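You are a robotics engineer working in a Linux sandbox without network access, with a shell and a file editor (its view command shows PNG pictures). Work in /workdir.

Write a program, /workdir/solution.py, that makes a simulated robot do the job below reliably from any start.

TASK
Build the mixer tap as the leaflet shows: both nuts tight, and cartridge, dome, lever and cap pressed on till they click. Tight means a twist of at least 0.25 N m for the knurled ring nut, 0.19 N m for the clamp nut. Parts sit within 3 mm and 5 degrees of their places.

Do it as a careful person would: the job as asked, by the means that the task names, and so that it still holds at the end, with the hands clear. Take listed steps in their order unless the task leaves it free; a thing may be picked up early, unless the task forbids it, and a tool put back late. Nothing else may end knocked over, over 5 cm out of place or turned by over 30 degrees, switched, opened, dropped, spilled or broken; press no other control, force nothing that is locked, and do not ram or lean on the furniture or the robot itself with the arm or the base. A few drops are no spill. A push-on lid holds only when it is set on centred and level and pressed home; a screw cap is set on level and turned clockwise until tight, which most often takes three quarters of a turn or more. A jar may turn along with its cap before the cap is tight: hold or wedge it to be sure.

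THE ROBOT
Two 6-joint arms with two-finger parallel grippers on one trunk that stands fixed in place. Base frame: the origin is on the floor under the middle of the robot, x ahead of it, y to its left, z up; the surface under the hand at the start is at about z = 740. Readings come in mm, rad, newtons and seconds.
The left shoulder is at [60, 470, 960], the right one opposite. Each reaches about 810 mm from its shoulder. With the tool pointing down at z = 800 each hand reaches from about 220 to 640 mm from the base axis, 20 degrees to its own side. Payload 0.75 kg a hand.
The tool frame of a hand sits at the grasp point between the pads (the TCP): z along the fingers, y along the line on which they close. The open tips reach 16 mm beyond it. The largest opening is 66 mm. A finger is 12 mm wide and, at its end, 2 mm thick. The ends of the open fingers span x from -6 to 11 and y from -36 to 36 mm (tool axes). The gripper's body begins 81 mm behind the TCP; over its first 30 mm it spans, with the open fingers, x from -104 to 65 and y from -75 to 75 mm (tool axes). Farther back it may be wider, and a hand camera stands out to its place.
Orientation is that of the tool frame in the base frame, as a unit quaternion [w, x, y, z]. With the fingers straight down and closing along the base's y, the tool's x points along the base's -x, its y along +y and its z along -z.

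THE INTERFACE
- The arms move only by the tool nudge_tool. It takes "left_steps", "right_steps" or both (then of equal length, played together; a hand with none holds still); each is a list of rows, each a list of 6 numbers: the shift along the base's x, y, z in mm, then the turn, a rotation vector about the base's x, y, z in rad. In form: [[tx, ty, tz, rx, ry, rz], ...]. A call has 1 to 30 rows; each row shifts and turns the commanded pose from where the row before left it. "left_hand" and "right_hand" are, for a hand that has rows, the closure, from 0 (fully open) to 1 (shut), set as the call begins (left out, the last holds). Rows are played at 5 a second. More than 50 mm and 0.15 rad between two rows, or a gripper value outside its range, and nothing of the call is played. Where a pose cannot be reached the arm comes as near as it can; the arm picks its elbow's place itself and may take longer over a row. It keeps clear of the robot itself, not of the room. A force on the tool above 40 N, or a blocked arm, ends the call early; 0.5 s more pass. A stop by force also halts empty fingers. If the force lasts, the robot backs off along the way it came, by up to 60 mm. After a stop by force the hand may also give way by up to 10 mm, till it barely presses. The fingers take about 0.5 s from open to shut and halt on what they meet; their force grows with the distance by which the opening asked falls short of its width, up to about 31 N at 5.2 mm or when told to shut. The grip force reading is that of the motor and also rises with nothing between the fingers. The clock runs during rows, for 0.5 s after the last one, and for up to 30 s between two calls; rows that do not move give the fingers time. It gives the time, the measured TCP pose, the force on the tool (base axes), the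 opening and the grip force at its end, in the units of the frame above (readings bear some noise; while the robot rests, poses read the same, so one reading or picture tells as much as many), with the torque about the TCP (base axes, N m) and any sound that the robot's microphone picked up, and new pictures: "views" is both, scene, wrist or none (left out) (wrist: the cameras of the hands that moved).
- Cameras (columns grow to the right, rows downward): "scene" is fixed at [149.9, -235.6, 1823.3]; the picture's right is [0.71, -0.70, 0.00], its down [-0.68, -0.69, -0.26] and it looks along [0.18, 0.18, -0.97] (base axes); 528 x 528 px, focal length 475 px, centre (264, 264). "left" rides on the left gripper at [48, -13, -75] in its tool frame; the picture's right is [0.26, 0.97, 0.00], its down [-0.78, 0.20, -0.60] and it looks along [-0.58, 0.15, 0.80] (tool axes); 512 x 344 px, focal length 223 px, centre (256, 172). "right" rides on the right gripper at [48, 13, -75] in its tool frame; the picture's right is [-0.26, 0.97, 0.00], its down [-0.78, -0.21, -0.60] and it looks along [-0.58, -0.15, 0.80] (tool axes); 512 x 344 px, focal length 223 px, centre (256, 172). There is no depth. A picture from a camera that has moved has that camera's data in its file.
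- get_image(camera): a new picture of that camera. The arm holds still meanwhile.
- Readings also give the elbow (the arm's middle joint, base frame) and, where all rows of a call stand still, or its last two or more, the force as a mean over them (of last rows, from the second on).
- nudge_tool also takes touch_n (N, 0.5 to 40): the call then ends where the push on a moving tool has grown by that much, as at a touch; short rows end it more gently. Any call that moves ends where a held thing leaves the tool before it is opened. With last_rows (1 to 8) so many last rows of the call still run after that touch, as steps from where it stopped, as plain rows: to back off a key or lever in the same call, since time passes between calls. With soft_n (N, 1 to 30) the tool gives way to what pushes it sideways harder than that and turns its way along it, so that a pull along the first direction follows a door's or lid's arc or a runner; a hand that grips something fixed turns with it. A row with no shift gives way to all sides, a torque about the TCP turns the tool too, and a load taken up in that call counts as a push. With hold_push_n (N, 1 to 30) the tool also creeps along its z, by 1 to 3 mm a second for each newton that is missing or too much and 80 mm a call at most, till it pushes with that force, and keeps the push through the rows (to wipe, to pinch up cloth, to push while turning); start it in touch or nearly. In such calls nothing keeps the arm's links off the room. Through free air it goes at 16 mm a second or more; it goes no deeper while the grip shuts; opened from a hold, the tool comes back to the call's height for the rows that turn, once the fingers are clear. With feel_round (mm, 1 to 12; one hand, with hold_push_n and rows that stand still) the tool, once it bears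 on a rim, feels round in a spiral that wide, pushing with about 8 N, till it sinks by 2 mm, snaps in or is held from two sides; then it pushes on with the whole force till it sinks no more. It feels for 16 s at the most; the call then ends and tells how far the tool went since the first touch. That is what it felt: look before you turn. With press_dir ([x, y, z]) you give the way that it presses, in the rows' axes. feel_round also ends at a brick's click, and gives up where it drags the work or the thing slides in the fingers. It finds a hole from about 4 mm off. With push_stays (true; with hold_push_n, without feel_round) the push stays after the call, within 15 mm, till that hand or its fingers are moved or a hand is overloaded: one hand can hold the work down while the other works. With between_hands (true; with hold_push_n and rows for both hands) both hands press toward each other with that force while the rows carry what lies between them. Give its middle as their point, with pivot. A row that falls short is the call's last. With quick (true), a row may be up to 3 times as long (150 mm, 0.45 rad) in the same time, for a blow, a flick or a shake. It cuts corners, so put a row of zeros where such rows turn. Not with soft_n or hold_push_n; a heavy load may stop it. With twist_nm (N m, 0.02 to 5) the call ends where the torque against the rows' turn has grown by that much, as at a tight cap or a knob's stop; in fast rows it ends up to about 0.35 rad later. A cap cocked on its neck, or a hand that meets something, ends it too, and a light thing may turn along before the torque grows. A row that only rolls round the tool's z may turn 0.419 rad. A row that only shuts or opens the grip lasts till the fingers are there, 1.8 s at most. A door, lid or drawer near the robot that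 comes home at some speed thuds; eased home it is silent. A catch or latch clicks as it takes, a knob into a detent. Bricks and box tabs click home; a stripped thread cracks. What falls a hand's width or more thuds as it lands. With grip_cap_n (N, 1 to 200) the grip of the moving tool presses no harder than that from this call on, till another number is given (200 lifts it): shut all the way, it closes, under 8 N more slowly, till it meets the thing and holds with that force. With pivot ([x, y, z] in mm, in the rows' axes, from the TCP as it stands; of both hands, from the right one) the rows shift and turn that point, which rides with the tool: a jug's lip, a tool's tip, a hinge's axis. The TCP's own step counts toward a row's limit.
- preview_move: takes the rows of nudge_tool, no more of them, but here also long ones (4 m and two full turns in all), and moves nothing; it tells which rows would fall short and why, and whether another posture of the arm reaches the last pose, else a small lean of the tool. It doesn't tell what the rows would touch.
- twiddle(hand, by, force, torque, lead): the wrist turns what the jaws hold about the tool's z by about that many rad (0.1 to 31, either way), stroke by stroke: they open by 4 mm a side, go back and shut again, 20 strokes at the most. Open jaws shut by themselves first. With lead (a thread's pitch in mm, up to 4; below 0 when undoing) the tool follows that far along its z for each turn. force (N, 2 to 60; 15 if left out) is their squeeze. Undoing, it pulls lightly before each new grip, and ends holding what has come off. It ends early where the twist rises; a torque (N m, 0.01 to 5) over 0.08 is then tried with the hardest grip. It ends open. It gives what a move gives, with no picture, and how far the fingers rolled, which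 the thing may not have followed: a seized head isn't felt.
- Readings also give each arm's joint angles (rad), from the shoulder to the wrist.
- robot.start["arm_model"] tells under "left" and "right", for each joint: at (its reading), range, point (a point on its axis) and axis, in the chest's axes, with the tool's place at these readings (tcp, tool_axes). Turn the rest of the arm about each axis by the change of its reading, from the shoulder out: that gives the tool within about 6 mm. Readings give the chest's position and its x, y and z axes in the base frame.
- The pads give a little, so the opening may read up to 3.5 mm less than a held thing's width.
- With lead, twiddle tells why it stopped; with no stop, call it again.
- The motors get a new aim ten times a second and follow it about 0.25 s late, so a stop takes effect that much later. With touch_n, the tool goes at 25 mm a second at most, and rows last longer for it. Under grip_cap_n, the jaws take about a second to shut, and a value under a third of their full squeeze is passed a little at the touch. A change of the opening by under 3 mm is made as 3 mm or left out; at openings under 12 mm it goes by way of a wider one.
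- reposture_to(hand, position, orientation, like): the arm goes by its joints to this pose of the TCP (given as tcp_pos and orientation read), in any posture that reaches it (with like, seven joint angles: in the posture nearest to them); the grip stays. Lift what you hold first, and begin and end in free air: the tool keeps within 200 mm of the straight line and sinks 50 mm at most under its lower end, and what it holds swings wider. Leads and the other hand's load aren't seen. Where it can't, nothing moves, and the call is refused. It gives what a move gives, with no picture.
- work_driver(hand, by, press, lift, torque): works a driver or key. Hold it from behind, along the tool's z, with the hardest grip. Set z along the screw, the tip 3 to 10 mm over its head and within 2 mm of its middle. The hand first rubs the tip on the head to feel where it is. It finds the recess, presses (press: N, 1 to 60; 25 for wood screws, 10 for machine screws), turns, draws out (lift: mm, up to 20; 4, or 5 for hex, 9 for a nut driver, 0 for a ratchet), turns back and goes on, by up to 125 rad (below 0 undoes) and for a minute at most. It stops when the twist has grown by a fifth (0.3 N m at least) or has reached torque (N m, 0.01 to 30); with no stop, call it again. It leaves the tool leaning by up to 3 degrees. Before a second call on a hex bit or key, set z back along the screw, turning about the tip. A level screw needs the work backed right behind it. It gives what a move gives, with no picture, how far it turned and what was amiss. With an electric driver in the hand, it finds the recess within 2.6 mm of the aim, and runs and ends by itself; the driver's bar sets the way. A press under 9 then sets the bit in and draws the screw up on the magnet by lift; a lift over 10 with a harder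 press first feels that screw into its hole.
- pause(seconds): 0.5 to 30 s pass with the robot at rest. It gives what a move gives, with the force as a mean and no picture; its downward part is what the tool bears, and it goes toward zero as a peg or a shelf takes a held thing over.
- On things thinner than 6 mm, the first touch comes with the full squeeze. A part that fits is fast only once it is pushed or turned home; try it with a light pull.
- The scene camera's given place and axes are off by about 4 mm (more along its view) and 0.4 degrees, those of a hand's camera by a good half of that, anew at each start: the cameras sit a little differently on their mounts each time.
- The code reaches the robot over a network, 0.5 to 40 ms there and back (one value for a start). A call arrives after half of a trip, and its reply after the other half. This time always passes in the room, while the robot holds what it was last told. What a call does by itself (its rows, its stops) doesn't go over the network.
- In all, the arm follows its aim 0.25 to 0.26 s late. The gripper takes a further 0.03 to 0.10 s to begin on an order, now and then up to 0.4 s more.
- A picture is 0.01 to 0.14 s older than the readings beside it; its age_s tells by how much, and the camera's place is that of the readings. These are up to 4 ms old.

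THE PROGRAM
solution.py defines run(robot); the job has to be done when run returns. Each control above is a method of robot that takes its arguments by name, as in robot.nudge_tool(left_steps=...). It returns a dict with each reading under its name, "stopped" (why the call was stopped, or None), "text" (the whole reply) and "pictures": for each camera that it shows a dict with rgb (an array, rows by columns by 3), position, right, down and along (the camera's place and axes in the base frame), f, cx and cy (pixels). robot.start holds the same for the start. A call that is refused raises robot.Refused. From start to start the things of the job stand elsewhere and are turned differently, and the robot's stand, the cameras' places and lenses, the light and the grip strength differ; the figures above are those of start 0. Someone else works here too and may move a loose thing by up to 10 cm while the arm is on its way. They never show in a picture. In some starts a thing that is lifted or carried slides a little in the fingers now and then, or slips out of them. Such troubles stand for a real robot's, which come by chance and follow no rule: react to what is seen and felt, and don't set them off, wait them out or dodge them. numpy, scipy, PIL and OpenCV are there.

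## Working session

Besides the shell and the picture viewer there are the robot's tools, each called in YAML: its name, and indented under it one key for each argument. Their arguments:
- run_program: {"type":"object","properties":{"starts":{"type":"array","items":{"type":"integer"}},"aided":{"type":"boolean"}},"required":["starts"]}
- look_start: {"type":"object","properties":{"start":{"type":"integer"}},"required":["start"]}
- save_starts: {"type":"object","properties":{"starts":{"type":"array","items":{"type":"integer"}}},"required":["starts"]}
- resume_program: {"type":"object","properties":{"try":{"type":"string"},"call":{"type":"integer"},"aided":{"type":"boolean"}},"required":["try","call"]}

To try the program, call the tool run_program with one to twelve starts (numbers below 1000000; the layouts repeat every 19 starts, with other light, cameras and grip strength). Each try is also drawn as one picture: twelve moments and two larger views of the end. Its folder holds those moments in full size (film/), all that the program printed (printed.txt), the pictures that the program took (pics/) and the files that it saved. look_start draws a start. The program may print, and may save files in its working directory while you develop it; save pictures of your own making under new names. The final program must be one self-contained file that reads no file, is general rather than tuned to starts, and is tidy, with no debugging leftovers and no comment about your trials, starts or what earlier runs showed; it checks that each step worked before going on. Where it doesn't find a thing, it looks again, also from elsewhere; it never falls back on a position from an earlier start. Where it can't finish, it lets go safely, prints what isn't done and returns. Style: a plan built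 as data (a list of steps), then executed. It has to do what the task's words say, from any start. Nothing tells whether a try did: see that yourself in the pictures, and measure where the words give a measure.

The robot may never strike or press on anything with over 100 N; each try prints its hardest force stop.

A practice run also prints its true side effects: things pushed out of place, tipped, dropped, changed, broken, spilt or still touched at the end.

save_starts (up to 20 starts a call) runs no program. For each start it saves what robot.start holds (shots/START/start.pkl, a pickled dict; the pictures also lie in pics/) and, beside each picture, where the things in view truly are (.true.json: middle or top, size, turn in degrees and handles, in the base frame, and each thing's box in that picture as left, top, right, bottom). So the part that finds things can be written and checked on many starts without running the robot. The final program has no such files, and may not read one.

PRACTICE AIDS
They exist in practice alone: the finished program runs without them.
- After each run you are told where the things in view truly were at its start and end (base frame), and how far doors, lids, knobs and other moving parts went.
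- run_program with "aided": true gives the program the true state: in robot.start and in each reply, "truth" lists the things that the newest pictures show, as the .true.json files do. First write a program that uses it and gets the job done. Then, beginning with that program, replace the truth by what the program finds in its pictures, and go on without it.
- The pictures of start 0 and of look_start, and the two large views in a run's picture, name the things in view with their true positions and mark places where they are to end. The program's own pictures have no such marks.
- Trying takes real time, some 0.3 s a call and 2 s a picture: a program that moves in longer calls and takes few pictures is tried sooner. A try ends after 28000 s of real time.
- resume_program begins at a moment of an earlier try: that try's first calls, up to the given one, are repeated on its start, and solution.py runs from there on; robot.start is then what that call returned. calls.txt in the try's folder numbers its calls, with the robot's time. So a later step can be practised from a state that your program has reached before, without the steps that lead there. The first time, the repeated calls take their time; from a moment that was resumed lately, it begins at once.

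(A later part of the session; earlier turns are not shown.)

```bash
cd /workdir; cat src/j_grasp.py src/k_bench.py
```

```text
# ---------------------------------------------------------------- ways to hold the parts

TIP = 16.0          # the finger tips lie this far beyond the TCP
HOUSING = [Block((-24, -77, -110), (24, 77, -74)), Block((-36, -32, -200), (32, 32, -100)), Block((-106, -27, -152), (-30, 27, -106)),
           Block((22, -27, -95), (59, 27, -70)), Block((22, -27, -95), (66, 27, -80))]
FINGER = np.array([(-75, -28, 24, 28), (-45, -28, 24, 28), (-28, -20, 14, 25), (-15, -14, 12, 14), (0, -8, 10, 6),
                   (TIP, -6, 6, 3)])      # z, least and greatest x, thickness


def facing(yaw, lean=0.0):
    """The tool's axes when its camera looks toward the bearing `yaw`, and its fingers lean that way."""
    return about(Z, yaw) @ about(Y, -lean) @ DOWN


@functools.cache
def gripper(opening):
    """Points on the gripper, in the tool frame, and how far each should stay above things."""
    levels = np.r_[np.arange(TIP, -30, -5.0), np.arange(-35, -75, -10.0)]
    low, high, thick = (np.interp(levels, FINGER[:, 0], FINGER[:, k]) for k in (1, 2, 3))
    fingers = [np.c_[x, side * (opening / 2 + y), levels]
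               for side in (1, -1) for x in (low, (low + high) / 2, high) for y in (0 * thick, thick)]
    points = np.concatenate(fingers + [block.surface(16) for block in HOUSING])
    return np.float32(points), np.float32(np.interp(points[:, 2], [-60, -10, 5], [5, 2, -1]))


@dataclass(eq=False)
class Pinch:
    """A round stretch of a part, from height `low` to `high` along an axis, that the fingers can close on."""
    width: float        # as the opening reads when it is held
    low: float
    high: float
    beyond: float       # how far the tips go past the middle of their touch
    spins: tuple = tuple(range(0, 360, 15))
    leans: tuple = tuple(range(-175, 181, 5))
    axis: Pose = Pose()
    aside: float = 0.0  # for a ring's wall: its distance from the axis

    @property
    def opening(self):
        return min(66, round(self.width + (14 if self.aside else 20)))

    def tool(self, spin, lean):
        R = facing(spin, lean)
        room = -self.beyond * R[2, 2] + math.copysign(6 * R[2, 0], -R[2, 2])
        height = np.clip((self.low if R[2, 2] <= 0 else self.high) + room, self.low, self.high)
        return self.axis @ Pose(Z * height + R @ [0, self.aside, self.beyond - TIP], R)


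# The first pinch of a part is the one with which it goes on the tap.
PINCHES = {
    "base seal": [Pinch(4.5, 0.3, 4.5, 3.5, leans=tuple(range(-40, 41, 5)), aside=25.5)],
    "base ring": [Pinch(57, 1.5, 9, 5)],
    "slide ring": [Pinch(53.5, 0.8, 6.2, 4)],
    "spout": [Pinch(55, 43.5, 54, 6, spins=(90, 270), leans=tuple(range(-35, 36, 5))),
              Pinch(21, 33, 33, 10, tuple(range(0, 360, 5)), (-90, 90), Pose(PIPE[0], swing(Z, PIPE[1] - PIPE[0])))],
    "ring nut": [Pinch(54.5, 2.5, 10.5, 6)],
    "cartridge": [Pinch(22.5, 40, 49, 6, leans=tuple(range(-35, 36, 5))), Pinch(33, 20, 34, 10)],
    "clamp nut": [Pinch(47.5, 6, 18, 10)],
    "limiter ring": [Pinch(30.5, 1, 7.2, 4)],
    "dome": [Pinch(54.5, 8, 22, 10)],
    "lever": [Pinch(43, 4, 17, 10)],
    "cap": [Pinch(22.6, 1.2, 8.5, 4)],
}
TWINS = {"base ring": "ring nut", "ring nut": "base ring"}      # they look alike, but differ in width
# Where the finger tips, at this opening, can press on a part from above.
TOPS = {"cartridge": Pinch(14, 50.5, 50.5, 0), "dome": Pinch(34, 32, 32, 0), "lever": Pinch(26, 20, 20, 0), "cap": Pinch(4, 10.5, 10.5, 0)}
# Where the fingers take a part on the tap to swivel it.
HANDLES = {"spout": Pose([-140, 0, 49], DOWN), "lever": Pose([-85, 0, 28], DOWN)}


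@dataclass(eq=False)
class Grasp:
    pinch: Pinch
    lean: int
    tool: Pose      # in the part's frame
    kind: tuple     # grasps of one kind differ only by a turn of a round part about its axis


@functools.cache
def grasps(name):
    """A part's grasps, by their kind."""
    found, shape = {}, SHAPES[name]
    for number, pinch in enumerate(PINCHES[name]):
        points = gripper(pinch.opening)[0]
        points = np.r_[points, points[points[:, 2] > 0] - Z * 12]
        for spin, lean in itertools.product(pinch.spins, pinch.leans):
            tool = pinch.tool(spin, lean)
            if name not in POINTED or shape.depth(tool(points)).max() < -1.5:
                kind = number, lean, spin * (name in POINTED)
                found.setdefault(kind, []).append(Grasp(pinch, lean, tool, kind))
    return found


def slant(pose):
    """How far a tool is from pointing straight down (degrees)."""
    return math.degrees(math.acos(np.clip(-pose.R[2, 2], -1, 1)))


def backed(tool, distance):
    return tool.shifted(-tool.z * distance)


def clears(relief, tool, opening):
    points, margins = gripper(opening)
    points = tool(points)
    return (relief.at(points) + margins - points[:, 2]).max() < 0


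@functools.cache
def set_down_grasps(name, stance):
    """The grasps with which a part can be set down on a flat top, in a stance. The spout may be let go tipped: it rocks upright."""
    rest, usable = stances(name)[stance], []
    for tip in (0, 24, -24) if (name, stance) == ("spout", "upright") else (0,):
        tipped = rest.turned(about(X, tip), -28 * np.sign(tip) * Y)
        tipped = tipped.shifted(Z * (rest(SHAPES[name].surface(4))[:, 2].min() - tipped(SHAPES[name].surface(4))[:, 2].min()))
        for grasp in itertools.chain(*grasps(name).values()):
            tool, (points, margins) = tipped @ grasp.tool, gripper(grasp.pinch.opening)
            level = abs(tool.R[2, 1]) < (0.8 if name in POINTED else 0.05)
            if level and slant(tool) < 56 and (tool(points)[:, 2] - margins).min() > 0 and (not tip or slant(rest @ grasp.tool) > 60):
                usable.append(Grasp(grasp.pinch, grasp.lean, rest.inv @ tool, grasp.kind))
    return usable


# ---------------------------------------------------------------- the bench: what is where, and moving over it

# Views of the whole workplace by the left arm (the right arm's are mirrored): aim on the board, bearing, lean.
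SURVEY = ((0, 170, 0, -10), (130, 190, 35, 0), (0, 320, 40, -10), (-30, 290, 90, -10), (120, 250, -10, 0), (-130, 290, 0, -25),
          (0, 200, -90, -10), (-120, 90, -60, -20), (-170, 0, -85, -10), (25, 0, -45, 0), (-60, -100, -70, 10))


@dataclass(eq=False)
class Load:
    thing: Thing
    grasp: Grasp
    pose: Pose      # of the part, in the tool frame


class Bench:
    def __init__(self, robot):
        self.robot = robot
        self.arms = [Arm(robot, hand) for hand in HANDS]
        self.arms[0].fellow, self.arms[1].fellow = self.arms[::-1]
        self.board = self.body = None       # the body's shape grows with each part that is fitted
        self.loose, self.last_seen = [], {}

    @property
    def known(self):
        return [self.board, self.body] + self.loose

    @property
    def ground(self):
        return self.bare.plus([Thing("body", SHAPES["body"], self.body.pose)])

    def relief(self, without=None, margin=4):
        return self.fixed.plus([thing for thing in self.known[1:] if thing is not without], margin)

    # ---- moving

    def park(self, arm):
        rest = Pose([250, math.copysign(450, arm.linkage.shoulder[1]), 1050], DOWN)
        if arm.pose.gap(rest)[0] > 40:
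            if self.board is None:
                arm.go(arm.sweep(rest))
            else:
                self.travel(arm, rest, park=False)

    @staticmethod
    def bulk(arm):
        """Points on the gripper and on what it holds, in the tool frame."""
        points = gripper(round(arm.opening))[0][::2]
        return np.r_[points, arm.load.pose(arm.load.thing.shape.surface(8))] if arm.load else points

    def travel(self, arm, goal, park=True):
        """Takes the tool to a pose in the open, by the lowest way that clears everything."""
        if park:
            self.park(arm.fellow)
        start, points, relief = arm.pose, self.bulk(arm), self.relief(arm.load and arm.load.thing, 14)
        for height in min(start.p[2], goal.p[2]) + np.arange(0, 331, 11):
            ends = [arm.drawn_in(pose.shifted(Z * max(0, height - pose.p[2]))) for pose in (start, goal)]
            path = arm.sweep(ends[1], arm.angles(ends[0]))
            on_the_way = (arm.calibration.true(arm.linkage.chain(q)[2]) for q in steps(arm.angles(ends[0]), path[-1], 0.04))
            if all(relief.lift(pose(points)) < -14 for pose in on_the_way):
                break
        up, down = (arm.line(b, 22, a) * int(a.gap(b)[0] > 3) for a, b in ((start, ends[0]), (ends[1], goal)))
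        arm.go(up + up[-1:] + path + path[-1:] + down)

    # ---- looking

    def view(self, arm, aim, yaw, lean=-10, height=260):
        """A picture of a place, from above. Returns none if the arm cannot get there."""
        relief = self.relief(arm.load and arm.load.thing, 20)
        for lean, lift in itertools.product(range(lean, 45, 5), (0, 40, 80)):
            R = facing(yaw, lean)
            ray = R @ about(Y, -20) @ Z
            tool = Pose(aim + ray * (height + lift) / ray[2] - R @ [48, 0, -75], R)
            if arm.reaches(tool, 15) and relief.lift(tool(self.bulk(arm))) < -22:
                self.travel(arm, tool)
                return [arm.look()]
        return []

    def look_over(self, arm):
        side = np.sign(arm.linkage.shoulder[1])
        return sum((self.view(arm, self.board.pose([x, y * side, 0]), yaw * side, lean) for x, y, yaw, lean in SURVEY), [])

    def nearest(self, place):
        """The arm that is busy with a part, or else the one that is nearer to a place."""
        return min(self.arms, key=lambda arm: (arm.load is None, norm(place - arm.linkage.shoulder)))

    def look_round(self, place, views=((-50, -10), (0, 5), (50, -10), (0, -20))):
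        arm, aim = self.nearest(place), np.r_[place[:2], BOARD_Z]
        return sum((self.view(arm, aim, arm.azimuth(aim) + turn_by, lean) for turn_by, lean in views), [])

    def find_board(self):
        """Finds the board from the scene camera. Till more is known, keeps well clear of all on it and behind it."""
        for arm in self.arms:
            self.park(arm)
        board = Thing("board", BOARD, Pose([430, 0, BOARD_Z]))
        scene = Picture(self.robot.get_image(camera="scene")["pictures"]["scene"])
        if seek(board, [scene], grid(steps(-200, 200, 8), steps(-280, 280, 10), [0]), range(-30, 31, 3), 2.0) < 0.3:
            raise Trouble("the board is not in sight")
        self.board, self.body = board, Thing("body", SHAPES["body"], board.pose @ Pose([25, 0, 0]))
        self.bare = bare_ground(board.pose)
        behind = board.pose.inv(self.bare.places)[..., 0] - 135
        self.fixed = Relief(board.pose, np.float32(np.clip(TABLE_Z + behind * LEAFLET_SLOPE, 885, 1020)))

    def survey(self, names):
        """Looks over everything with both hands' cameras, calibrates the arms on the board, and finds the parts."""
        pictures = []
        for arm in self.arms:
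            views, things = self.look_over(arm), [self.board, self.body]
            rough_calibration(arm.calibration, views, things)
            calibrate(arm.calibration, views, things, [], (16, 12, 8, 6))
            share = calibrate(arm.calibration, views, things[:1], things[1:], (4, 3, 2, 2))
            NOTE("calibrated", arm.hand, len(views), share, np.degrees(arm.calibration.values[:6]), arm.calibration.values[6:9], self.body.pose.p)
            if share < 0.45:
                arm.calibration.values[:] = 0
                raise Trouble(f"the {arm.hand} camera's pictures do not fit the board")
            arm.gains = white_balance(views, self.board)
            for picture in views:
                picture.balance(arm.gains)
                picture.mask_fingers(picture.tool, arm.opening)
            pictures += views
        haze = Haze(pictures, self.ground)
        leaflet, table = find_leaflet(haze), find_table(haze)
        self.table = table * (widened(leaflet, 3) < TABLE_Z + 1)
        self.loose = find_parts(names, pictures, haze, self.table * (haze.ground.heights < 800), self.known[:2])
        parts = Relief(self.board.pose).plus(self.loose, 14).heights > TABLE_Z
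        clutter = (haze.shares[BARE, :6].max(0) < 0.3) & ~parts & (widened(self.bare.heights, 8) < BOARD_Z)
        clutter = widened(widened(np.uint8(clutter), -4), 8) * 21 + (1 - table) * 2
        beyond = abs(self.board.pose.inv(self.bare.places)[..., 1]) > HIGH[1] - 4
        trunk = TRUNK_Z * (self.bare.places[..., 0] < TRUNK_X)
        self.fixed = Relief(self.board.pose, np.float32(np.max(
            [self.bare.heights, widened(leaflet, 6), TABLE_Z + clutter + 60 * beyond, trunk], axis=0)))
        NOTE("found", survey=(self, pictures, haze))

    def lose(self, thing, place):
        self.loose.remove(thing)
        self.last_seen[thing.name] = place

    def search(self, name):
        """Looks for a part again: about the place where it was, then everywhere."""
        near = self.last_seen.pop(name, None)
        for everywhere in (False, True)[near is None:]:
            pictures = sum((self.look_over(arm) for arm in self.arms), []) if everywhere else self.look_round(near)
            if pictures:
                haze = Haze(pictures, self.ground)
                free = self.table * (haze.ground.heights < 800)
                if not everywhere:
                    free = free * (norm((self.bare.places - near)[..., :2]) < 190)
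                found = find_parts([name], pictures, haze, free, self.known)
                self.loose += found
                NOTE("searched", name, everywhere, [(t.centre, angle(t.pose.z, Z)) for t in found], survey=(self, pictures, haze))
                if found:
                    return found[0]
        raise Trouble(f"the {name} is not in sight")

    def see_again(self, thing, picture):
        """Corrects a loose part's pose from a close picture. Returns whether it is still about there."""
        seen = Thing(thing.name, thing.shape, thing.pose)
        spread = (3, 3, 0.1, 0.05, 0.05, 3) if lies_flat(thing) else (2, 2, 1, 1.5, 1.5, 2)
        share = fit(seen, [picture], spread, (9, 6, 4, 3, 2), [other for other in self.known if other is not thing])
        NOTE("see", thing.name, share, seen.pose.p - thing.pose.p, np.degrees(turn_of(seen.pose.R @ thing.pose.R.T)), pic=(picture, [seen]))
        if share > 0.27:
            thing.pose = seen.pose
        else:
            self.lose(thing, thing.centre)
        return share > 0.27

    def see_body(self, pictures):
        """Corrects the tap's pose; its yaw only if the plate shows. Returns whether it is still about there."""
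        seen, loads = Thing("body", self.body.shape, self.body.pose), [arm.load.thing for arm in self.arms if arm.load]
        outlines = [picture.expect(seen, loads) for picture in pictures]
        plate = sum(weights[norm((points - seen.pose.p)[:, :2]) > 50].sum() for points, *_, weights, _ in outlines)
        share = fit(seen, pictures, (4, 4, 0.01, 0.001, 0.001, 3 if plate > 30 else 0.01), (7, 4, 3, 2), loads)
        NOTE("body", share, "plate", plate, seen.pose.p - self.body.pose.p, bearing(seen.pose.R[:, 0]), pic=(pictures[0], [seen]))
        if share > 0.3:
            self.body.pose = seen.pose
        return share > 0.3

    def find_body(self):
        """Takes a good look at the tap, and seeks it round about if it has moved. Returns the pictures."""
        pictures = []
        for views in (((-40, -10), (40, -10)), ((0, -20), (-80, -10), (80, -10))):
            pictures += self.look_round(self.body.pose([-30, 0, 0]), views)
            if pictures and self.see_body(pictures):
                return pictures
            seen = Thing("body", self.body.shape, self.body.pose)
            if pictures and seek(seen, pictures, grid(steps(-110, 110, 5), steps(-110, 110, 5), [0]), range(-44, 45, 4), 3.0) > 0.38:
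                NOTE("sought body", seen.pose.p - self.body.pose.p, bearing(seen.pose.R[:, 0]), pic=(pictures[0], [seen]))
                self.body.pose = seen.pose
                return pictures
        raise Trouble("the tap is not in sight")

    @staticmethod
    def holds(arm):
        width = arm.load.grasp.pinch.width
        return abs(arm.opening - width) < min(3.5, width * 0.6)

    def see_load(self, arm, picture):
        """Checks that the part is still in the hand, and sees how it sits there."""
        load = arm.load
        if not self.holds(arm):
            raise Trouble(f"the {load.thing.name} has slipped out of the {arm.hand} hand")
        load.thing.pose = picture.tool @ load.pose
        seen = Thing(load.thing.name, load.thing.shape, load.thing.pose)
        share = fit_in_hand(seen, picture, load.grasp.pinch.aside > 0, [self.body])
        NOTE("load", seen.name, arm.opening, share, (picture.tool.inv @ seen.pose).p - load.pose.p, np.degrees(turn_of(seen.pose.R @ load.thing.pose.R.T)) @ picture.tool.R, pic=(picture, [seen]))
        if share > 0.35:
            load.thing.pose, load.pose = seen.pose, picture.tool.inv @ seen.pose

    # ---- picking up and setting down

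    @staticmethod
    def picks(arm, thing, relief, kinds, spare=8):
        """The grasps of these kinds with which an arm can take a part where it lies, each with its cost."""
        if norm(thing.centre - arm.linkage.shoulder) > 830:
            return
        for grasp in (grasp for kind in kinds for grasp in grasps(thing.name)[kind]):
            if thing.pose.R[2] @ grasp.tool.z > -0.55:
                continue
            tool, opening = thing.pose @ grasp.tool, grasp.pinch.opening
            if (arm.spare(tool) > spare and all(clears(relief, backed(tool, back), opening) for back in (0, 20, 42))
                    and clears(relief, backed(tool, 42), 66) and arm.reaches(tool, spare) and arm.reaches(backed(tool, 42), 0)):
                cramped = sum(not clears(relief, tool.shifted(5 * way), opening) for way in (X, -X, Y, -Y))
                roll = abs(math.degrees(arm.angles(tool)[5]))
                yield 0.5 * slant(tool) + 40 * abs(tool.R[2, 1]) + 3 * cramped + max(0, roll - 60) / 15, arm, grasp

    def pick(self, arm, thing, grasp):
        """Takes a part up. Returns False, with the hand empty, if it no longer lies where it did."""
        before, opening = thing.pose, grasp.pinch.opening
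        NOTE("pick", arm.hand, thing.name, grasp.kind, thing.centre, "tilt", angle(thing.pose.z, Z), "slant", slant(thing.pose @ grasp.tool))
        arm.open(66)
        self.travel(arm, backed(thing.pose @ grasp.tool, 42))
        if not self.see_again(thing, arm.look()):
            return False
        tool = thing.pose @ grasp.tool
        if thing.pose.gap(before)[0] > 7 or not arm.reaches(tool, -1):
            return False
        arm.open(opening)
        self.approach(arm, tool)
        held, touch = arm.pose.inv @ thing.pose, grasp.tool(Z * TIP)
        NOTE("at", arm.pose.p - tool.p, arm.force)
        arm.shut()
        if thing.name not in POINTED:
            held = held.turned(swing(held.R @ grasp.tool.R[:, 1], Y), held(touch))
        arm.load = Load(thing, grasp, held.shifted(-Y * held(touch)[1]))
        if not self.holds(arm):
            raise Trouble(f"the fingers closed to {arm.opening:.0f} mm on the {thing.name}")
        twin = TWINS.get(thing.name)
        if twin and abs(arm.opening - PINCHES[twin][0].width) < abs(arm.opening - grasp.pinch.width) - 0.6:
            self.let_go(arm)
            for other in self.loose:
                other.name = TWINS.get(other.name, other.name)
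                other.shape = SHAPES[other.name]
            return False
        arm.move(arm.drawn_in(arm.pose.shifted(Z * 24), min(10, arm.spare(tool))), 6)
        return True

    @staticmethod
    def approach(arm, tool):
        tip = Z * TIP
        arm.go(arm.line(backed(tool, 22), 8) + arm.line(backed(tool, 12), 5, backed(tool, 22)))
        arm.settle(backed(tool, 12), 1.0, tip, height=0.15 + slant(tool) / 60)
        arm.move(tool, 4)
        arm.settle(tool, 1.1, tip, 4, height=0.8)
        if norm(arm.pose(tip) - tool(tip)) > 5:
            raise Trouble(f"the {arm.hand} hand does not get to its place")

    def set_down(self, arm, planned, rest):
        """Puts the part in the hand down, with the tool about in its planned pose, so that it comes to lie in the pose `rest`."""
        load = arm.load
        thing, release = load.thing, planned @ load.grasp.tool.inv
        NOTE("set down", thing.name, rest.p, "tilt", angle(rest.z, Z), "slant", slant(planned))
        self.travel(arm, arm.drawn_in(planned.shifted(Z * 22)))
        self.see_load(arm, arm.look())
        tool = release @ load.pose.inv
        if not (arm.reaches(tool, 3) and clears(self.relief(thing), tool.shifted(Z * 3), load.grasp.pinch.opening)):
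            tool = planned.shifted(Z * self.ground.lift((planned @ load.pose)(thing.shape.surface(4))))
        arm.move(tool.shifted(Z * 7), 5)
        arm.settle(tool.shifted(Z * 7), 1.5, load.pose.p, 3)
        arm.follow(arm.line(tool.shifted(-Z), 2.5), free=False)
        NOTE("down", (arm.pose @ load.pose).p - release.p, arm.force)
        self.let_go(arm)
        thing.pose = rest.shifted((thing.centre - release(thing.shape.centre)) * [1, 1, 0])
        arm.open(66)
        self.see_again(thing, arm.look())

    @staticmethod
    def let_go(arm, clear=None):
        """Opens the fingers without a push on the part, and draws them back, or to the pose `clear`."""
        load, arm.load = arm.load, None
        arm.relax()
        load.thing.pose = arm.pose @ load.pose
        arm.open(load.grasp.pinch.opening)
        goal = clear or arm.drawn_in(backed(arm.pose, 42))
        if arm.follow(arm.line(goal, 8)):
            arm.move(goal, 8)

    def rests(self, name, stance, relief, room):
        """The poses in which a part could be set down with room around it."""
        rest, level = stances(name)[stance], np.maximum(widened(relief.heights, room), widened(self.bare.heights, 6))
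        level[(level > widened(self.bare.heights, -6)) | (level > BOARD_Z)] = np.nan
        places = self.bare.places[::6, ::6][np.isfinite(level[::6, ::6])]
        for yaw in range(0, 360, 360 if stance == "upright" and name not in POINTED else 15):
            turned = Pose(R=self.board.pose.R @ about(Z, yaw)) @ rest
            under = level.take(relief.cells(turned(SHAPES[name].surface(12)) + places[:, None]))
            for place in places[np.all(under == places[:, 2:], axis=1)]:
                yield turned.shifted(place)

    def ways_down(self, thing, picks, stance, relief, good, rooms=(14, 4, 0), most=2000):
        """Ways to set a part down in a stance, at a place that is `good`, after one of the picks: arm, grasp, tool, pose.

        They come cheapest first, one for each arm and kind of grasp. Of the places with room, `most` are tried.
        """
        best = {(arm, grasp.kind): (cost, grasp) for cost, arm, grasp in sorted(picks, key=lambda pick: -pick[0])}
        inside = cv2.distanceTransform(np.uint8(self.table), cv2.DIST_L2, 3) * Relief.CELL
        verdict = functools.cache(lambda rest: good(Thing(thing.name, thing.shape, rest)))
        for room in rooms:
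            ways = [(arm, variant, *best[arm, variant.kind]) for arm in self.arms for variant in set_down_grasps(thing.name, stance)
                    if (arm, variant.kind) in best]
            rests = list(self.rests(thing.name, stance, relief, room)) if ways else []
            if not rests:
                continue
            rests = [rests[k] for k in np.random.default_rng(0).permutation(len(rests))[:most]]
            origins, axes = np.array([rest.p for rest in rests]), np.array([rest.R for rest in rests])
            centres = origins + axes @ thing.shape.centre
            toll = norm(centres - thing.centre) / 60 + np.maximum(0, 55 - inside.take(relief.cells(centres))) / 4
            toll += 9 * ((norm(centres - thing.centre) < 10) & (axes[:, :, 2] @ thing.pose.z > 0.99))
            costs = np.empty((len(ways), len(rests)), np.float32)
            for row, (arm, variant, cost, _) in zip(costs, ways):
                reach = norm(origins + axes @ backed(variant.tool, arm.linkage.hand).p - arm.linkage.shoulder)
                roll = (axes @ variant.tool.R[:, 0] * unit(origins - arm.linkage.shoulder)).sum(1)
                row[:] = (cost + toll + 0.3 * slant(rests[0] @ variant.tool) + 2 * roll
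                          + np.where((reach < arm.linkage.upper + arm.linkage.fore - 20) & (reach > 220), 0, np.inf))
            for index in np.argsort(costs, None)[:min(np.isfinite(costs).sum(), 200000)].tolist():
                (arm, variant, _, grasp), rest = ways[index // len(rests)], rests[index % len(rests)]
                if (arm, grasp.kind) in best and verdict(rest):
                    tool = rest @ variant.tool
                    if all(clears(relief, pose, opening) and arm.reaches(pose)
                           for pose, opening in ((tool, min(66, grasp.pinch.opening + 6)), (backed(tool, 42), 66))):
                        del best[arm, grasp.kind]
                        yield arm, grasp, tool, rest
```

```bash
cd /workdir; cat src/d_vision.py src/f_fit.py src/i_find.py
```

```text
# ---------------------------------------------------------------- pictures and edges

# One finger in the tool frame, y counted outward from its pad: the blade and the bulge behind it.
FINGER_HULLS = [
    np.array([(x, y, z) for x, z, deep in ((5, 17, 3), (-6, 17, 3), (-28, -53, 27), (12, -29, 27)) for y in (0, deep)], float),
    np.array([(x, y, z) for x, z in ((12, -29), (20, -35), (23, -44), (23, -60), (10, -70), (-28, -53), (-28, -74))
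              for y in (0, 27)], float)]


@dataclass
class Edges:
    """Points of a model, and the edges in a picture that they were matched with."""
    points: np.ndarray
    normals: np.ndarray
    targets: np.ndarray
    weights: np.ndarray
    strengths: np.ndarray
    rows: np.ndarray
    sought: float       # the weight of all points that should have shown


def tinted(slopes, tints):
    """How much of a change in colour goes toward the tints."""
    return np.minimum(norm(slopes), np.where(norm(tints) > 0, (slopes * tints).sum(-1), np.inf))


class Picture:
    def __init__(self, data, gains=1):
        self.rgb = data["rgb"]
        self.balance(gains)
        self.f, self.centre = data["f"], np.array([data["cx"], data["cy"]]) - 0.5
        axes = Rotation.from_matrix(np.c_[data["right"], data["down"], data["along"]]).as_matrix()
        self.camera = self.given = Pose(data["position"], axes)
        self.free = np.ones(self.rgb.shape[:2], np.uint8)

    def balance(self, gains):
        self.image = cv2.GaussianBlur(self.rgb * np.float32(gains), (0, 0), 0.7)

    def mask_fingers(self, tool, opening):
        self.free[:] = 1
        for side, hull in itertools.product((1, -1), FINGER_HULLS):
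            corners = self.project(tool((hull + Y * opening / 2) * [1, side, 1]))
            cv2.fillConvexPoly(self.free, cv2.convexHull(corners.astype(np.int32)), 0)
        self.free = cv2.erode(self.free, np.ones((7, 7), np.uint8))

    def project(self, points):
        d = (points - self.camera.p) @ self.camera.R
        return np.clip(self.centre + self.f * d[..., :2] / np.maximum(d[..., 2:], 1e-3), -3000, 3000)

    def sample(self, pixels, image=None):
        """The image's values at any array of pixel places."""
        image = self.image if image is None else image
        flat = pixels.reshape(-1, 2).astype(np.float32)
        padded = np.zeros((len(flat) // 512 + 1, 512, 2), np.float32)
        padded.reshape(-1, 2)[:len(flat)] = flat
        values = cv2.remap(image, padded, None, cv2.INTER_LINEAR, borderMode=cv2.BORDER_CONSTANT)
        return values.reshape(-1, *image.shape[2:])[:len(flat)].reshape(pixels.shape[:-1] + image.shape[2:])

    def shows(self, pixels):
        inside = np.all((pixels > 3) & (pixels < np.array(self.free.shape[::-1]) - 4), axis=-1)
        return inside & (self.sample(pixels, self.free) > 0)

    @functools.lru_cache(10)
    def slopes(self, blur):
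        """How each colour's logarithm changes per pixel, to the right and downward."""
        image = cv2.GaussianBlur(np.log(self.image + 12), (0, 0), blur)
        return [cv2.Sobel(image, cv2.CV_32F, *way, scale=1 / 8) * self.free[..., None] for way in ((1, 0), (0, 1))]

    def rise(self, blur, pixels, normals, tints):
        """How steeply the picture takes on the tints, going inward across an outline."""
        slope = -sum(self.sample(pixels, self.slopes(blur)[k]) * normals[..., k:k + 1] for k in (0, 1))
        return tinted(slope, tints)

    def expect(self, thing, others=()):
        """The visible pieces of a thing's outline: points, pixels, ways out and along, weights, rows of its wires."""
        wires, eye = thing.shape.wires, thing.pose.inv(self.camera.p)
        points, out, shown = outline(wires, eye)
        rows = np.flatnonzero(shown & self.shows(self.project(thing.pose(points))))
        rows = rows[~thing.shape.hides(Shape.beside(wires, points, out)[rows], eye)]
        points, out = thing.pose(points), out @ thing.pose.R.T
        for other in others:
            if other is not thing and len(rows):
                back = other.pose.inv
                rows = rows[~other.shape.hides(back(points[rows] + out[rows]), back(self.camera.p))]
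        points, out, wires = points[rows], out[rows], wires[rows]
        pixels = self.project(points)
        along = self.project(points + wires[:, 3:6] @ thing.pose.R.T * 0.1) - pixels
        weights = np.minimum(norm(along) * 10 * wires[:, 17] / 5, 1)
        along = unit(along)
        normals = along[:, ::-1] * [1, -1]
        normals *= np.sign(((self.project(points + out * 0.1) - pixels) * normals).sum(1, keepdims=True))
        return points, pixels, normals, along, weights, rows

    def match(self, thing, span, others=()):
        """Seeks, within span pixels across each visible piece of a thing's outline, the best edge."""
        points, pixels, normals, along, weights, rows = self.expect(thing, others)
        offsets, wires = np.arange(-span - 1, span + 1.1, 0.5), thing.shape.wires[rows]
        places = pixels[:, None] + normals[:, None] * offsets[:, None]
        profile = sum(self.sample(places + along[:, None] * k) for k in (-1.5, 0, 1.5)) / 3
        slope, offsets, tint = profile[:, :-2] - profile[:, 2:], offsets[1:-1], wires[:, None, 12:15]
        rise = tinted(slope, tint)
        peak = (rise[:, 1:-1] >= rise[:, :-2]) & (rise[:, 1:-1] > rise[:, 2:])
        merit = rise[:, 1:-1] * peak * np.exp(-(offsets[1:-1] / span) ** 2)
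        best, each = merit.argmax(1) + 1, np.arange(len(rows))
        before, at, after = (rise[each, best + k] for k in (-1, 0, 1))
        across = offsets[best] + np.clip(0.25 * (before - after) / np.minimum(before - 2 * at + after, -1e-6), -0.5, 0.5)
        targets = pixels + normals * across[:, None]
        good = (merit[each, best - 1] > 0) & (at > 3.5) & self.shows(targets)
        trust = weights * at ** 2 / (at ** 2 + 36)
        return Edges(points[good], normals[good], targets[good], trust[good], at[good], rows[good], weights.sum())

    def misfit(self, points, edges, scale):
        """The edges' distances from the points (pixels), their robust weights, and the pixels per mm of shift."""
        miss = ((edges.targets - self.project(points)) * edges.normals).sum(1)
        d = (points - self.camera.p) @ self.camera.R
        pull = self.f / d[:, 2:] * np.c_[edges.normals, -(edges.normals * d[:, :2]).sum(1) / d[:, 2]]
        return miss, edges.weights * 0.3 / (scale ** 2 + miss ** 2), pull @ self.camera.R.T


# ---------------------------------------------------------------- fitting models to pictures

ON_A_SURFACE = (15, 15, 0.01, 0.001, 0.001, 15)   # how far a pose may be off: x, y, z in mm, turns about them in degrees


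def stiffness(spread):
    return np.diag(1 / np.r_[spread[:3], np.radians(spread[3:])] ** 2)


def nudged(pose, step):
    return Pose(pose.p + step[:3], turn(step[3:]) @ pose.R)


def offset(pose, origin):
    return np.r_[pose.p - origin.p, turn_of(pose.R @ origin.R.T)]


def agreement(picture, edges, within=0.9):
    """The weight of the matched edges that lie on the model's outline."""
    miss = picture.misfit(edges.points, edges, 1)[0]
    return (edges.weights * np.exp(-(miss / within) ** 4)).sum()


def fit(thing, pictures, spread, spans=(6, 4, 3, 2), others=(), guess=None):
    """Moves a thing onto its edges in the pictures. Returns the share of its outline that was found there."""
    guess = thing.pose if guess is None else guess
    prior = spread if np.ndim(spread) == 2 else stiffness(spread)
    for span in spans:
        matched, back = [(p, p.match(thing, span, others)) for p in pictures], thing.pose.inv
        local = [back(edges.points) for _, edges in matched]
        for _ in range(3):
            normal, push = prior.copy(), -prior @ offset(thing.pose, guess)
            for (picture, edges), points in zip(matched, local):
                edges.points = thing.pose(points)
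                miss, weight, pull = picture.misfit(edges.points, edges, max(0.4, span * 0.2))
                slopes = np.c_[pull, np.cross(edges.points - thing.pose.p, pull)]
                normal += slopes.T @ (slopes * weight[:, None])
                push += slopes.T @ (weight * miss)
            thing.pose = nudged(thing.pose, np.linalg.solve(normal, push))
    for (_, edges), points in zip(matched, local):
        edges.points = thing.pose(points)
    return sum(agreement(*m) for m in matched) / (sum(edges.sought for _, edges in matched) + 3)


def calibrate(calibration, pictures, fixed, loose, spans):
    """Adjusts a calibration, and the loose things with it, till the pictures' edges fit. Returns the share that does."""
    count, things = len(calibration.values), fixed + loose
    guesses, size = [thing.pose for thing in loose], len(calibration.values) + 6 * len(loose)
    slots = {thing: slice(count + 6 * k, count + 6 * k + 6) for k, thing in enumerate(loose)}
    for span in spans:
        matched = [(p, t, p.match(t, span, things)) for p in pictures for t in things]
        local = [thing.pose.inv(edges.points) for _, thing, edges in matched]
        for _ in range(3):
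            normal, push = np.zeros((size, size)), np.zeros(size)
            normal[:count, :count] = np.diag(calibration.SPREAD ** -2.0)
            push[:count] = -calibration.values / calibration.SPREAD ** 2
            for (thing, slot), guess in zip(slots.items(), guesses):
                normal[slot, slot] = stiffness(ON_A_SURFACE)
                push[slot] = -normal[slot, slot] @ offset(thing.pose, guess)
            for (picture, thing, edges), points in zip(matched, local):
                edges.points = thing.pose(points)
                miss, weight, pull = picture.misfit(edges.points, edges, max(0.4, span * 0.2))
                slopes = np.zeros((len(miss), size))
                slopes[:, :count] = calibration.slopes(picture, edges.points, pull)
                if thing in slots:
                    slopes[:, slots[thing]] = np.c_[pull, np.cross(edges.points - thing.pose.p, pull)]
                normal += slopes.T @ (slopes * weight[:, None])
                push += slopes.T @ (weight * miss)
            step = np.linalg.solve(normal, push)
            calibration.values = calibration.values + step[:count]
            for thing, slot in slots.items():
                thing.pose = nudged(thing.pose, step[slot])
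            for picture in pictures:
                calibration.place(picture)
    return sum(agreement(p, edges) for p, _, edges in matched) / (sum(edges.sought for *_, edges in matched) + 3)


def rough_calibration(calibration, pictures, things):
    """Tries the wrist's joint zeros on a grid, for the best fit of the things' outlines in blurred pictures."""
    degrees = np.arange(-7.5, 7.6, 1.5)
    zeros = np.radians(grid(degrees, degrees, degrees[1:-1] * 1.3))
    scores = -0.5 * ((zeros / calibration.SPREAD[3:6]) ** 2).sum(1) * 0.1
    for picture in pictures:
        axes, pivots, _ = calibration.linkage.chain(picture.angles)
        turns = Rotation.from_rotvec(zeros @ axes[3:]).as_matrix()
        for thing in things:
            points, _, normals, _, weights, rows = picture.expect(thing)
            moved = np.einsum("nj,hjk->hnk", points - pivots[4], turns) + pivots[4]
            rise = picture.rise(3.0, picture.project(moved), normals, thing.shape.wires[rows, 12:15])
            scores += (np.clip(rise * 25, 0, 1) * weights).sum(1)
    calibration.values[3:6] = zeros[scores.argmax()]
    for picture in pictures:
        calibration.place(picture)


# ---------------------------------------------------------------- finding things

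PALE, BLACK, WHITE, SCARLET, YELLOW, AZURE, BARE, EVERY = range(8)
COLOURS = {"base seal": BLACK, "cap": BLACK, "slide ring": WHITE, "limiter ring": SCARLET, "clamp nut": YELLOW, "cartridge": AZURE}
BOARD_COLOUR = np.array([75, 78, 82])
LEAFLET_FOOT = np.array([(0, y, 0) for y in np.linspace(-210, 210, 40)])
LEAFLET_SLOPE = 2.1     # the steepest that it stands


def seek(thing, pictures, shifts, yaws, blur):
    """Tries the outline of a thing that stands level at all shifts and yaws, and fits it. Returns the share that is seen."""
    start, options = thing.pose, []
    for yaw in yaws:
        thing.pose, scores = start.turned(about(Z, yaw)), np.zeros(len(shifts))
        for picture in pictures:
            points, _, normals, _, weights, rows = (values[::4] for values in picture.expect(thing))
            rise = picture.rise(blur, picture.project(points + shifts[:, None]), normals, thing.shape.wires[rows, 12:15])
            scores += np.clip(rise * 8 * blur, 0, 1) @ weights
        options.append((scores.max(), thing.pose.shifted(shifts[scores.argmax()])))
    thing.pose = max(options, key=lambda option: option[0])[1]
    return fit(thing, pictures, ON_A_SURFACE, (8, 5, 3, 2))


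def tones(colours):
    """Redness, blueness and lightness."""
    red, green, blue = np.moveaxis(np.log(colours + 4), -1, 0)
    return np.stack([red - green, blue - green, green], -1)


def white_balance(pictures, board):
    """The gains that give the board its standard colour, whatever the light and the camera's cast."""
    points = board.pose(grid(steps(-95, 95, 10), steps(-330, 330, 10), [0]))
    colours = np.concatenate([p.sample(p.project(points), p.rgb)[p.shows(p.project(points))] for p in pictures])
    return BOARD_COLOUR / np.exp(np.median(np.log(colours + 0.5) - np.log(colours + 0.5)[:, 1:2], 0)) / np.median(colours[:, 1])


class Haze:
    """For each point in the space over the table: the share of the pictures that show each colour there."""

    LAYER, LAYERS = 6.0, 15

    def __init__(self, pictures, ground):
        self.ground, (rows, columns) = ground, Relief.SIZE
        votes = np.zeros((2, self.LAYERS, rows, columns, 4), np.float32)
        for picture in pictures:
            red, blue, light = np.moveaxis(tones(picture.image) - np.float32(tones(BOARD_COLOUR)), -1, 0)
            grey = (red > 0.075) & (red < 0.32) & (blue > -0.4)
            masks = np.stack([(red > 0.075) & (red < 0.6) & (blue > -0.7), grey & (light < 0.2), grey & (light > 0.65), red > 0.7,
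                              (blue < -0.7) & (red < 0.7), blue > 0.15, (red < 0.075) & (abs(blue + 0.1) < 0.25), red < 9], -1)
            rays = unit(np.c_[grid(*map(np.arange, red.shape))[:, ::-1] - picture.centre, np.full(red.size, picture.f)])
            weight = np.clip(-rays @ picture.camera.R[2] - 0.45, 0, 1).reshape(red.shape) * widened(picture.free, -12)
            masks = masks * np.float32(weight[..., None] * (250 / (picture.camera.p[2] - TABLE_Z)) ** 2)
            halves = [np.ascontiguousarray(half) for half in np.split(masks, 2, -1)]
            lens = np.array([[picture.f, 0, picture.centre[0]], [0, picture.f, picture.centre[1]], Z]) @ picture.camera.R.T
            for layer in range(self.LAYERS):
                first = ground.board([*LOW + Relief.CELL / 2, TABLE_Z - BOARD_Z + layer * self.LAYER]) - picture.camera.p
                plane = lens @ np.c_[ground.board.R[:, 1::-1] * Relief.CELL, first]
                ahead = np.uint8(plane[2, 0] * np.arange(columns) + plane[2, 1] * np.arange(rows)[:, None] > -plane[2, 2])
                for total, half in zip(votes, halves):
                    seen = cv2.warpPerspective(half, plane, (columns, rows), flags=cv2.WARP_INVERSE_MAP | cv2.INTER_NEAREST)
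                    cv2.add(total[layer], seen, total[layer], ahead)
        votes[1, ..., 3] += 0.01
        self.shares = np.empty((EVERY, self.LAYERS, rows, columns), np.float32)
        for colour, shares in enumerate(self.shares):
            shares[:] = votes[colour // 4, ..., colour % 4] / votes[1, ..., 3]
        self.shares[PALE] *= TABLE_Z + self.LAYER * np.arange(self.LAYERS)[:, None, None] > ground.heights - 2

    def voxels(self, points):
        layers = np.clip(np.rint((points[..., 2] - TABLE_Z) / self.LAYER), 0, self.LAYERS - 1).astype(np.int32)
        return layers * np.int32(Relief.SIZE.prod()) + self.ground.cells(points)

    def contrast(self, colour, points, ways, across=((-2.5, 4),)):
        """How much more of a colour there is inside an outline than outside."""
        inside, outside = (sum(self.shares[colour].take(self.voxels(points + k * ways)) for k in side) for side in zip(*across))
        return (inside - outside).mean(-1) / len(across)

    def rate(self, colour, shape, wires, poses):
        origins, axes = np.array([pose.p for pose in poses]), np.array([pose.R.T for pose in poses])
        points, ways, _ = outline(wires, axes[:, :, 2] * 400 + shape.centre)
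        return self.contrast(colour, points @ axes + origins[:, None], ways @ axes, ((-1.5, 2), (-3.5, 5)))

    def scan(self, colour, points, ways, places):
        """The mean contrast of an outline about the origin, when it is put at each of the places."""
        origin, shares = self.ground.board([1, 1, TABLE_Z - BOARD_Z]), self.shares[colour]
        inside, outside = (self.voxels(origin + points + k * ways) - self.voxels(origin) for k in (-2.5, 4))
        voxels = self.voxels(places)[:, None]
        return (shares.take(voxels + inside, mode="clip") - shares.take(voxels + outside, mode="clip")).mean(1)


def find_leaflet(haze):
    """The leaflet's foot, a pale straight edge behind the board. Returns the heights of the leaflet."""
    ground, options = haze.ground, []
    places = ground.board(grid(steps(105, 250, 3), steps(-200, 200, 8), [TABLE_Z - BOARD_Z]))
    ends = np.array([(x, y, 1.7 * x) for x in (5, 10, 15, 20) for y in (-210, 210)])
    points, ways = np.r_[LEAFLET_FOOT, ends], np.r_[LEAFLET_FOOT * 0 - X, unit(ends * Y)] * 1.5
    for yaw in np.arange(-24, 24.1, 1.5):
        R = ground.board.R @ about(Z, yaw)
        scores = haze.contrast(PALE, points @ R.T + places[:, None], ways @ R.T)
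        options.append((scores.max(), Pose(places[scores.argmax()], R)))
    score, foot = max(options, key=lambda option: option[0])
    local = foot.inv(ground.places)
    return np.float32(TABLE_Z + np.clip(local[..., 0] * LEAFLET_SLOPE, 0, 280) * (abs(local[..., 1]) < 220) * (score > 0.15))


def find_table(haze):
    """Which cells lie over the table, near enough to the board."""
    bare = widened(widened(np.uint8(haze.shares[BARE, 1] > 0.7), -10), 10)
    hull = cv2.convexHull(max(cv2.findContours(bare, cv2.RETR_EXTERNAL, cv2.CHAIN_APPROX_SIMPLE)[0], key=cv2.contourArea))
    return widened(cv2.fillConvexPoly(np.zeros_like(bare), hull, 1), -8) * (abs(haze.ground.board.inv(haze.ground.places)[..., 1]) < 430)


def skyline(shape, axes, colour, count=48):
    """The numbers of some wires that show from above and border on the colour."""
    eye = axes.T @ Z * 400 + shape.centre
    points, ways, shown = outline(shape.wires, eye)
    beside = Shape.beside(shape.wires, points, ways)
    shown &= (colour == PALE) | np.all(shape.wires[:, 12:15] == shape.wires[0, 12:15], 1)
    rows = np.flatnonzero(shown & ~shape.hides(beside, eye) & (shape.depth(beside + 3.5 * ways) < 0))
    lengths = np.cumsum(shape.wires[rows, 17])
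    return rows[np.searchsorted(lengths, np.linspace(0, lengths[-1], count, endpoint=False))]


def guesses(name, haze, free):
    """For each stance of a part the poses, at rest, in which it fits the haze best. `free` marks the cells to try."""
    shape, colour, ground = SHAPES[name], COLOURS.get(name, PALE), haze.ground
    hazy = widened((haze.shares[colour, :11].max(0) > 0.5) * free, min(shape.radius, 28))
    places = ground.places[::2, ::2][(hazy * free)[::2, ::2] > 0]
    for stance, rest in stances(name).items():
        if stance == "on its other side" and name not in POINTED or stance == "upside down" and name in EITHER_WAY_UP:
            continue
        wires, spins = shape.wires[skyline(shape, rest.R, colour)], name in POINTED or "side" in stance
        points, ways, _ = outline(wires, rest.R[2] * 400 + shape.centre)
        turns = np.array([about(Z, yaw) for yaw in np.arange(0, 360, min(15, 700 / shape.radius) if spins else 360)])
        scores = np.array([haze.scan(colour, rest(points) @ R.T, ways @ (R @ rest.R).T, places) for R in turns])
        which, where = np.unravel_index(np.argsort(-scores, None)[:200 if spins else 2000], scores.shape)
        if not len(where):
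            return
        poses = come_to_rest(shape, places[where], turns[which] @ rest.R, ground)
        scores = haze.rate(colour, shape, wires, poses)
        marks = np.array([pose([shape.centre, shape.centre + 45 * Z] + [-shape.radius * X] * (name in POINTED)) for pose in poses])
        for _ in range(2 + (stance == "upright") * (1 + 2 * (colour == PALE))):
            best = scores.argmax()
            if scores[best] > 0.06:
                yield poses[best]
            scores[norm(marks - marks[best]).max(1) < max(12, shape.radius / 3)] = 0


def best_views(thing, pictures, count):
    """The pictures that show most of a thing's outline."""
    points = thing.pose(thing.shape.wires[::6, :3])
    merits = [(p.shows(p.project(points)) / norm(points - p.camera.p)).sum() for p in pictures]
    return [pictures[k] for k in np.argsort(merits)[::-1][:count] if merits[k] > 0]


def sharpness(shape, poses, pictures, blur=1.3):
    """For each of many poses of a shape, how well the pictures show its outline there."""
    wires = shape.wires[::1 + len(shape.wires) // 90]
    origins, axes = np.array([pose.p for pose in poses])[:, None], np.array([pose.R.T for pose in poses])
    found, sought = 0, 1
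    for picture in pictures:
        eyes = np.array([pose.inv(picture.camera.p) for pose in poses])
        points, ways, shown = outline(wires, eyes)
        middle = len(poses) // 2
        shown &= ~shape.hides(Shape.beside(wires, points[middle], ways[middle]), eyes[middle])
        pixels = picture.project(points @ axes + origins)
        normals = unit(picture.project((points + ways * 0.1) @ axes + origins) - pixels)
        rise, weights = np.maximum(picture.rise(blur, pixels, normals, wires[:, 12:15]), 0), shown * picture.shows(pixels) * wires[:, 17]
        found, sought = found + (rise / (rise + 0.1 / blur) * weights).sum(1), sought + weights.sum(1)
    return found / sought


def polish(thing, pictures, ground):
    """Slides and turns a part, at rest, to where its outline is sharpest."""
    shape = thing.shape
    for stride in (8, 8, 4) * (thing.name in POINTED) + (3, 3, 1.5):
        spins = thing.name in POINTED or abs(thing.pose.z[2]) < 0.3
        near = grid([-stride, 0, stride], [-stride, 0, stride], [-stride, 0, stride] if spins else [0])
        axes = [about(Z, k * 50 / shape.radius) @ thing.pose.R for k in near[:, 2]]
        poses = come_to_rest(shape, thing.centre + near, axes, ground, (8, 8, 4, 2, 1))
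        thing.pose = poses[sharpness(shape, poses, pictures).argmax()]


def lies_flat(thing):
    return any(abs(angle(thing.pose.z, Z) - angle(rest.z, Z)) < 1.5 for rest in stances(thing.name).values())


def examine(thing, pictures, ground, others=()):
    """Fits a part that lies at rest. Returns the share of its outline that is seen, and how much outline that is."""
    polish(thing, pictures, ground)
    if lies_flat(thing):
        share = fit(thing, pictures, (3, 3, 0.2, 0.1, 0.1, 5), (3, 2, 2), others)
    else:
        share = fit(thing, pictures, (3, 3, 2, 6, 6, 6), (5, 4, 3, 2, 2), others)
    return share - 0.05 * (not lies_flat(thing)), sum(p.expect(thing, others)[4].sum() for p in pictures)


def fit_in_hand(thing, picture, soft, others):
    """Fits a part between the fingers, where it may have slid or pivoted. Returns the share of its outline that is seen."""
    axes, held = np.kron(np.eye(2), picture.tool.R), picture.tool.inv @ thing.pose
    prior = axes @ stiffness((2, 1, 2, 5, 4, 2) if soft else (2, 0.4, 2, 0.7, 3, 2)) @ axes.T
    share = fit(thing, [picture], prior, (9, 6, 4, 3, 2), others)
    if share < 0.65:
        poses = [picture.tool @ held.turned(about(Y, pitch), Z * 12).shifted([x, 0, z])
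                 for pitch, x, z in grid(range(-36, 37, 6), steps(-8, 8, 2.1), steps(-4, 8, 2.1))]
        for k in np.argsort(-sharpness(thing.shape, poses, [picture], 2.5))[:4]:
            other = Thing(thing.name, thing.shape, poses[k])
            better = fit(other, [picture], prior, (6, 4, 3, 2), others)
            if better > share + 0.12:
                thing.pose, share = other.pose, better
    return share


def clash(a, b):
    near = norm(a.centre - b.centre) < a.shape.radius + b.shape.radius
    if not near:
        return False
    points = b.pose.inv(a.pose(a.shape.surface(4)))
    return norm(a.centre - b.centre) < 20 or (b.shape.depth(points) > 0).mean() > 0.04


def assign(options, names, things):
    """Chooses, from the options (share, amount of outline, thing), the parts with these names that stay clear of the things."""
    chosen = []
    for share, _, thing in sorted(options, key=lambda option: (0.3 - option[0]) * option[1] ** 0.4):
        wanted = names.count(thing.name) > sum(other.name == thing.name for _, other in chosen)
        if share > 0.3 and wanted and not any(clash(thing, other) for other in things + [other for _, other in chosen]):
            chosen.append((share, thing))
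    for pair in itertools.combinations(range(len(chosen)), 2):
        a, b = (chosen[k] for k in pair)
        swapped = [max(((share, thing) for share, _, thing in options
                        if thing.name == named.name and norm((thing.centre - placed.centre)[:2]) < 8),
                       key=lambda option: option[0], default=(-1, None)) for named, placed in ((a[1], b[1]), (b[1], a[1]))]
        if swapped[0][0] + swapped[1][0] > a[0] + b[0] + 0.01:
            chosen[pair[0]], chosen[pair[1]] = swapped
    return [thing for _, thing in chosen]


def find_parts(names, pictures, haze, free, known):
    """Returns those of the named parts that are found in the free cells, clear of the known things."""
    found = []
    for family in (COLOURS, POINTED, names, names):
        missing = [name for name in names if name in family]
        for thing in found:
            if thing.name in missing:
                missing.remove(thing.name)
        taken = np.uint8(Relief(haze.ground.board).plus(known[1:] + found, 4).heights > TABLE_Z)
        taken = cv2.drawContours(taken, cv2.findContours(taken, cv2.RETR_EXTERNAL, cv2.CHAIN_APPROX_SIMPLE)[0], -1, 1, -1)
        haze.shares[:BARE] *= free * (1 - taken)
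        options = []
        for name in dict.fromkeys(missing):
            for pose in guesses(name, haze, free * (1 - taken)):
                thing = Thing(name, SHAPES[name], pose)
                if not any(clash(thing, other) for other in known[1:] + found):
                    options.append((*examine(thing, best_views(thing, pictures, 5), haze.ground, known[:2]), thing))
        OPTIONS.extend(options)
        found += assign(options, missing, known[1:] + found)
    return found
```

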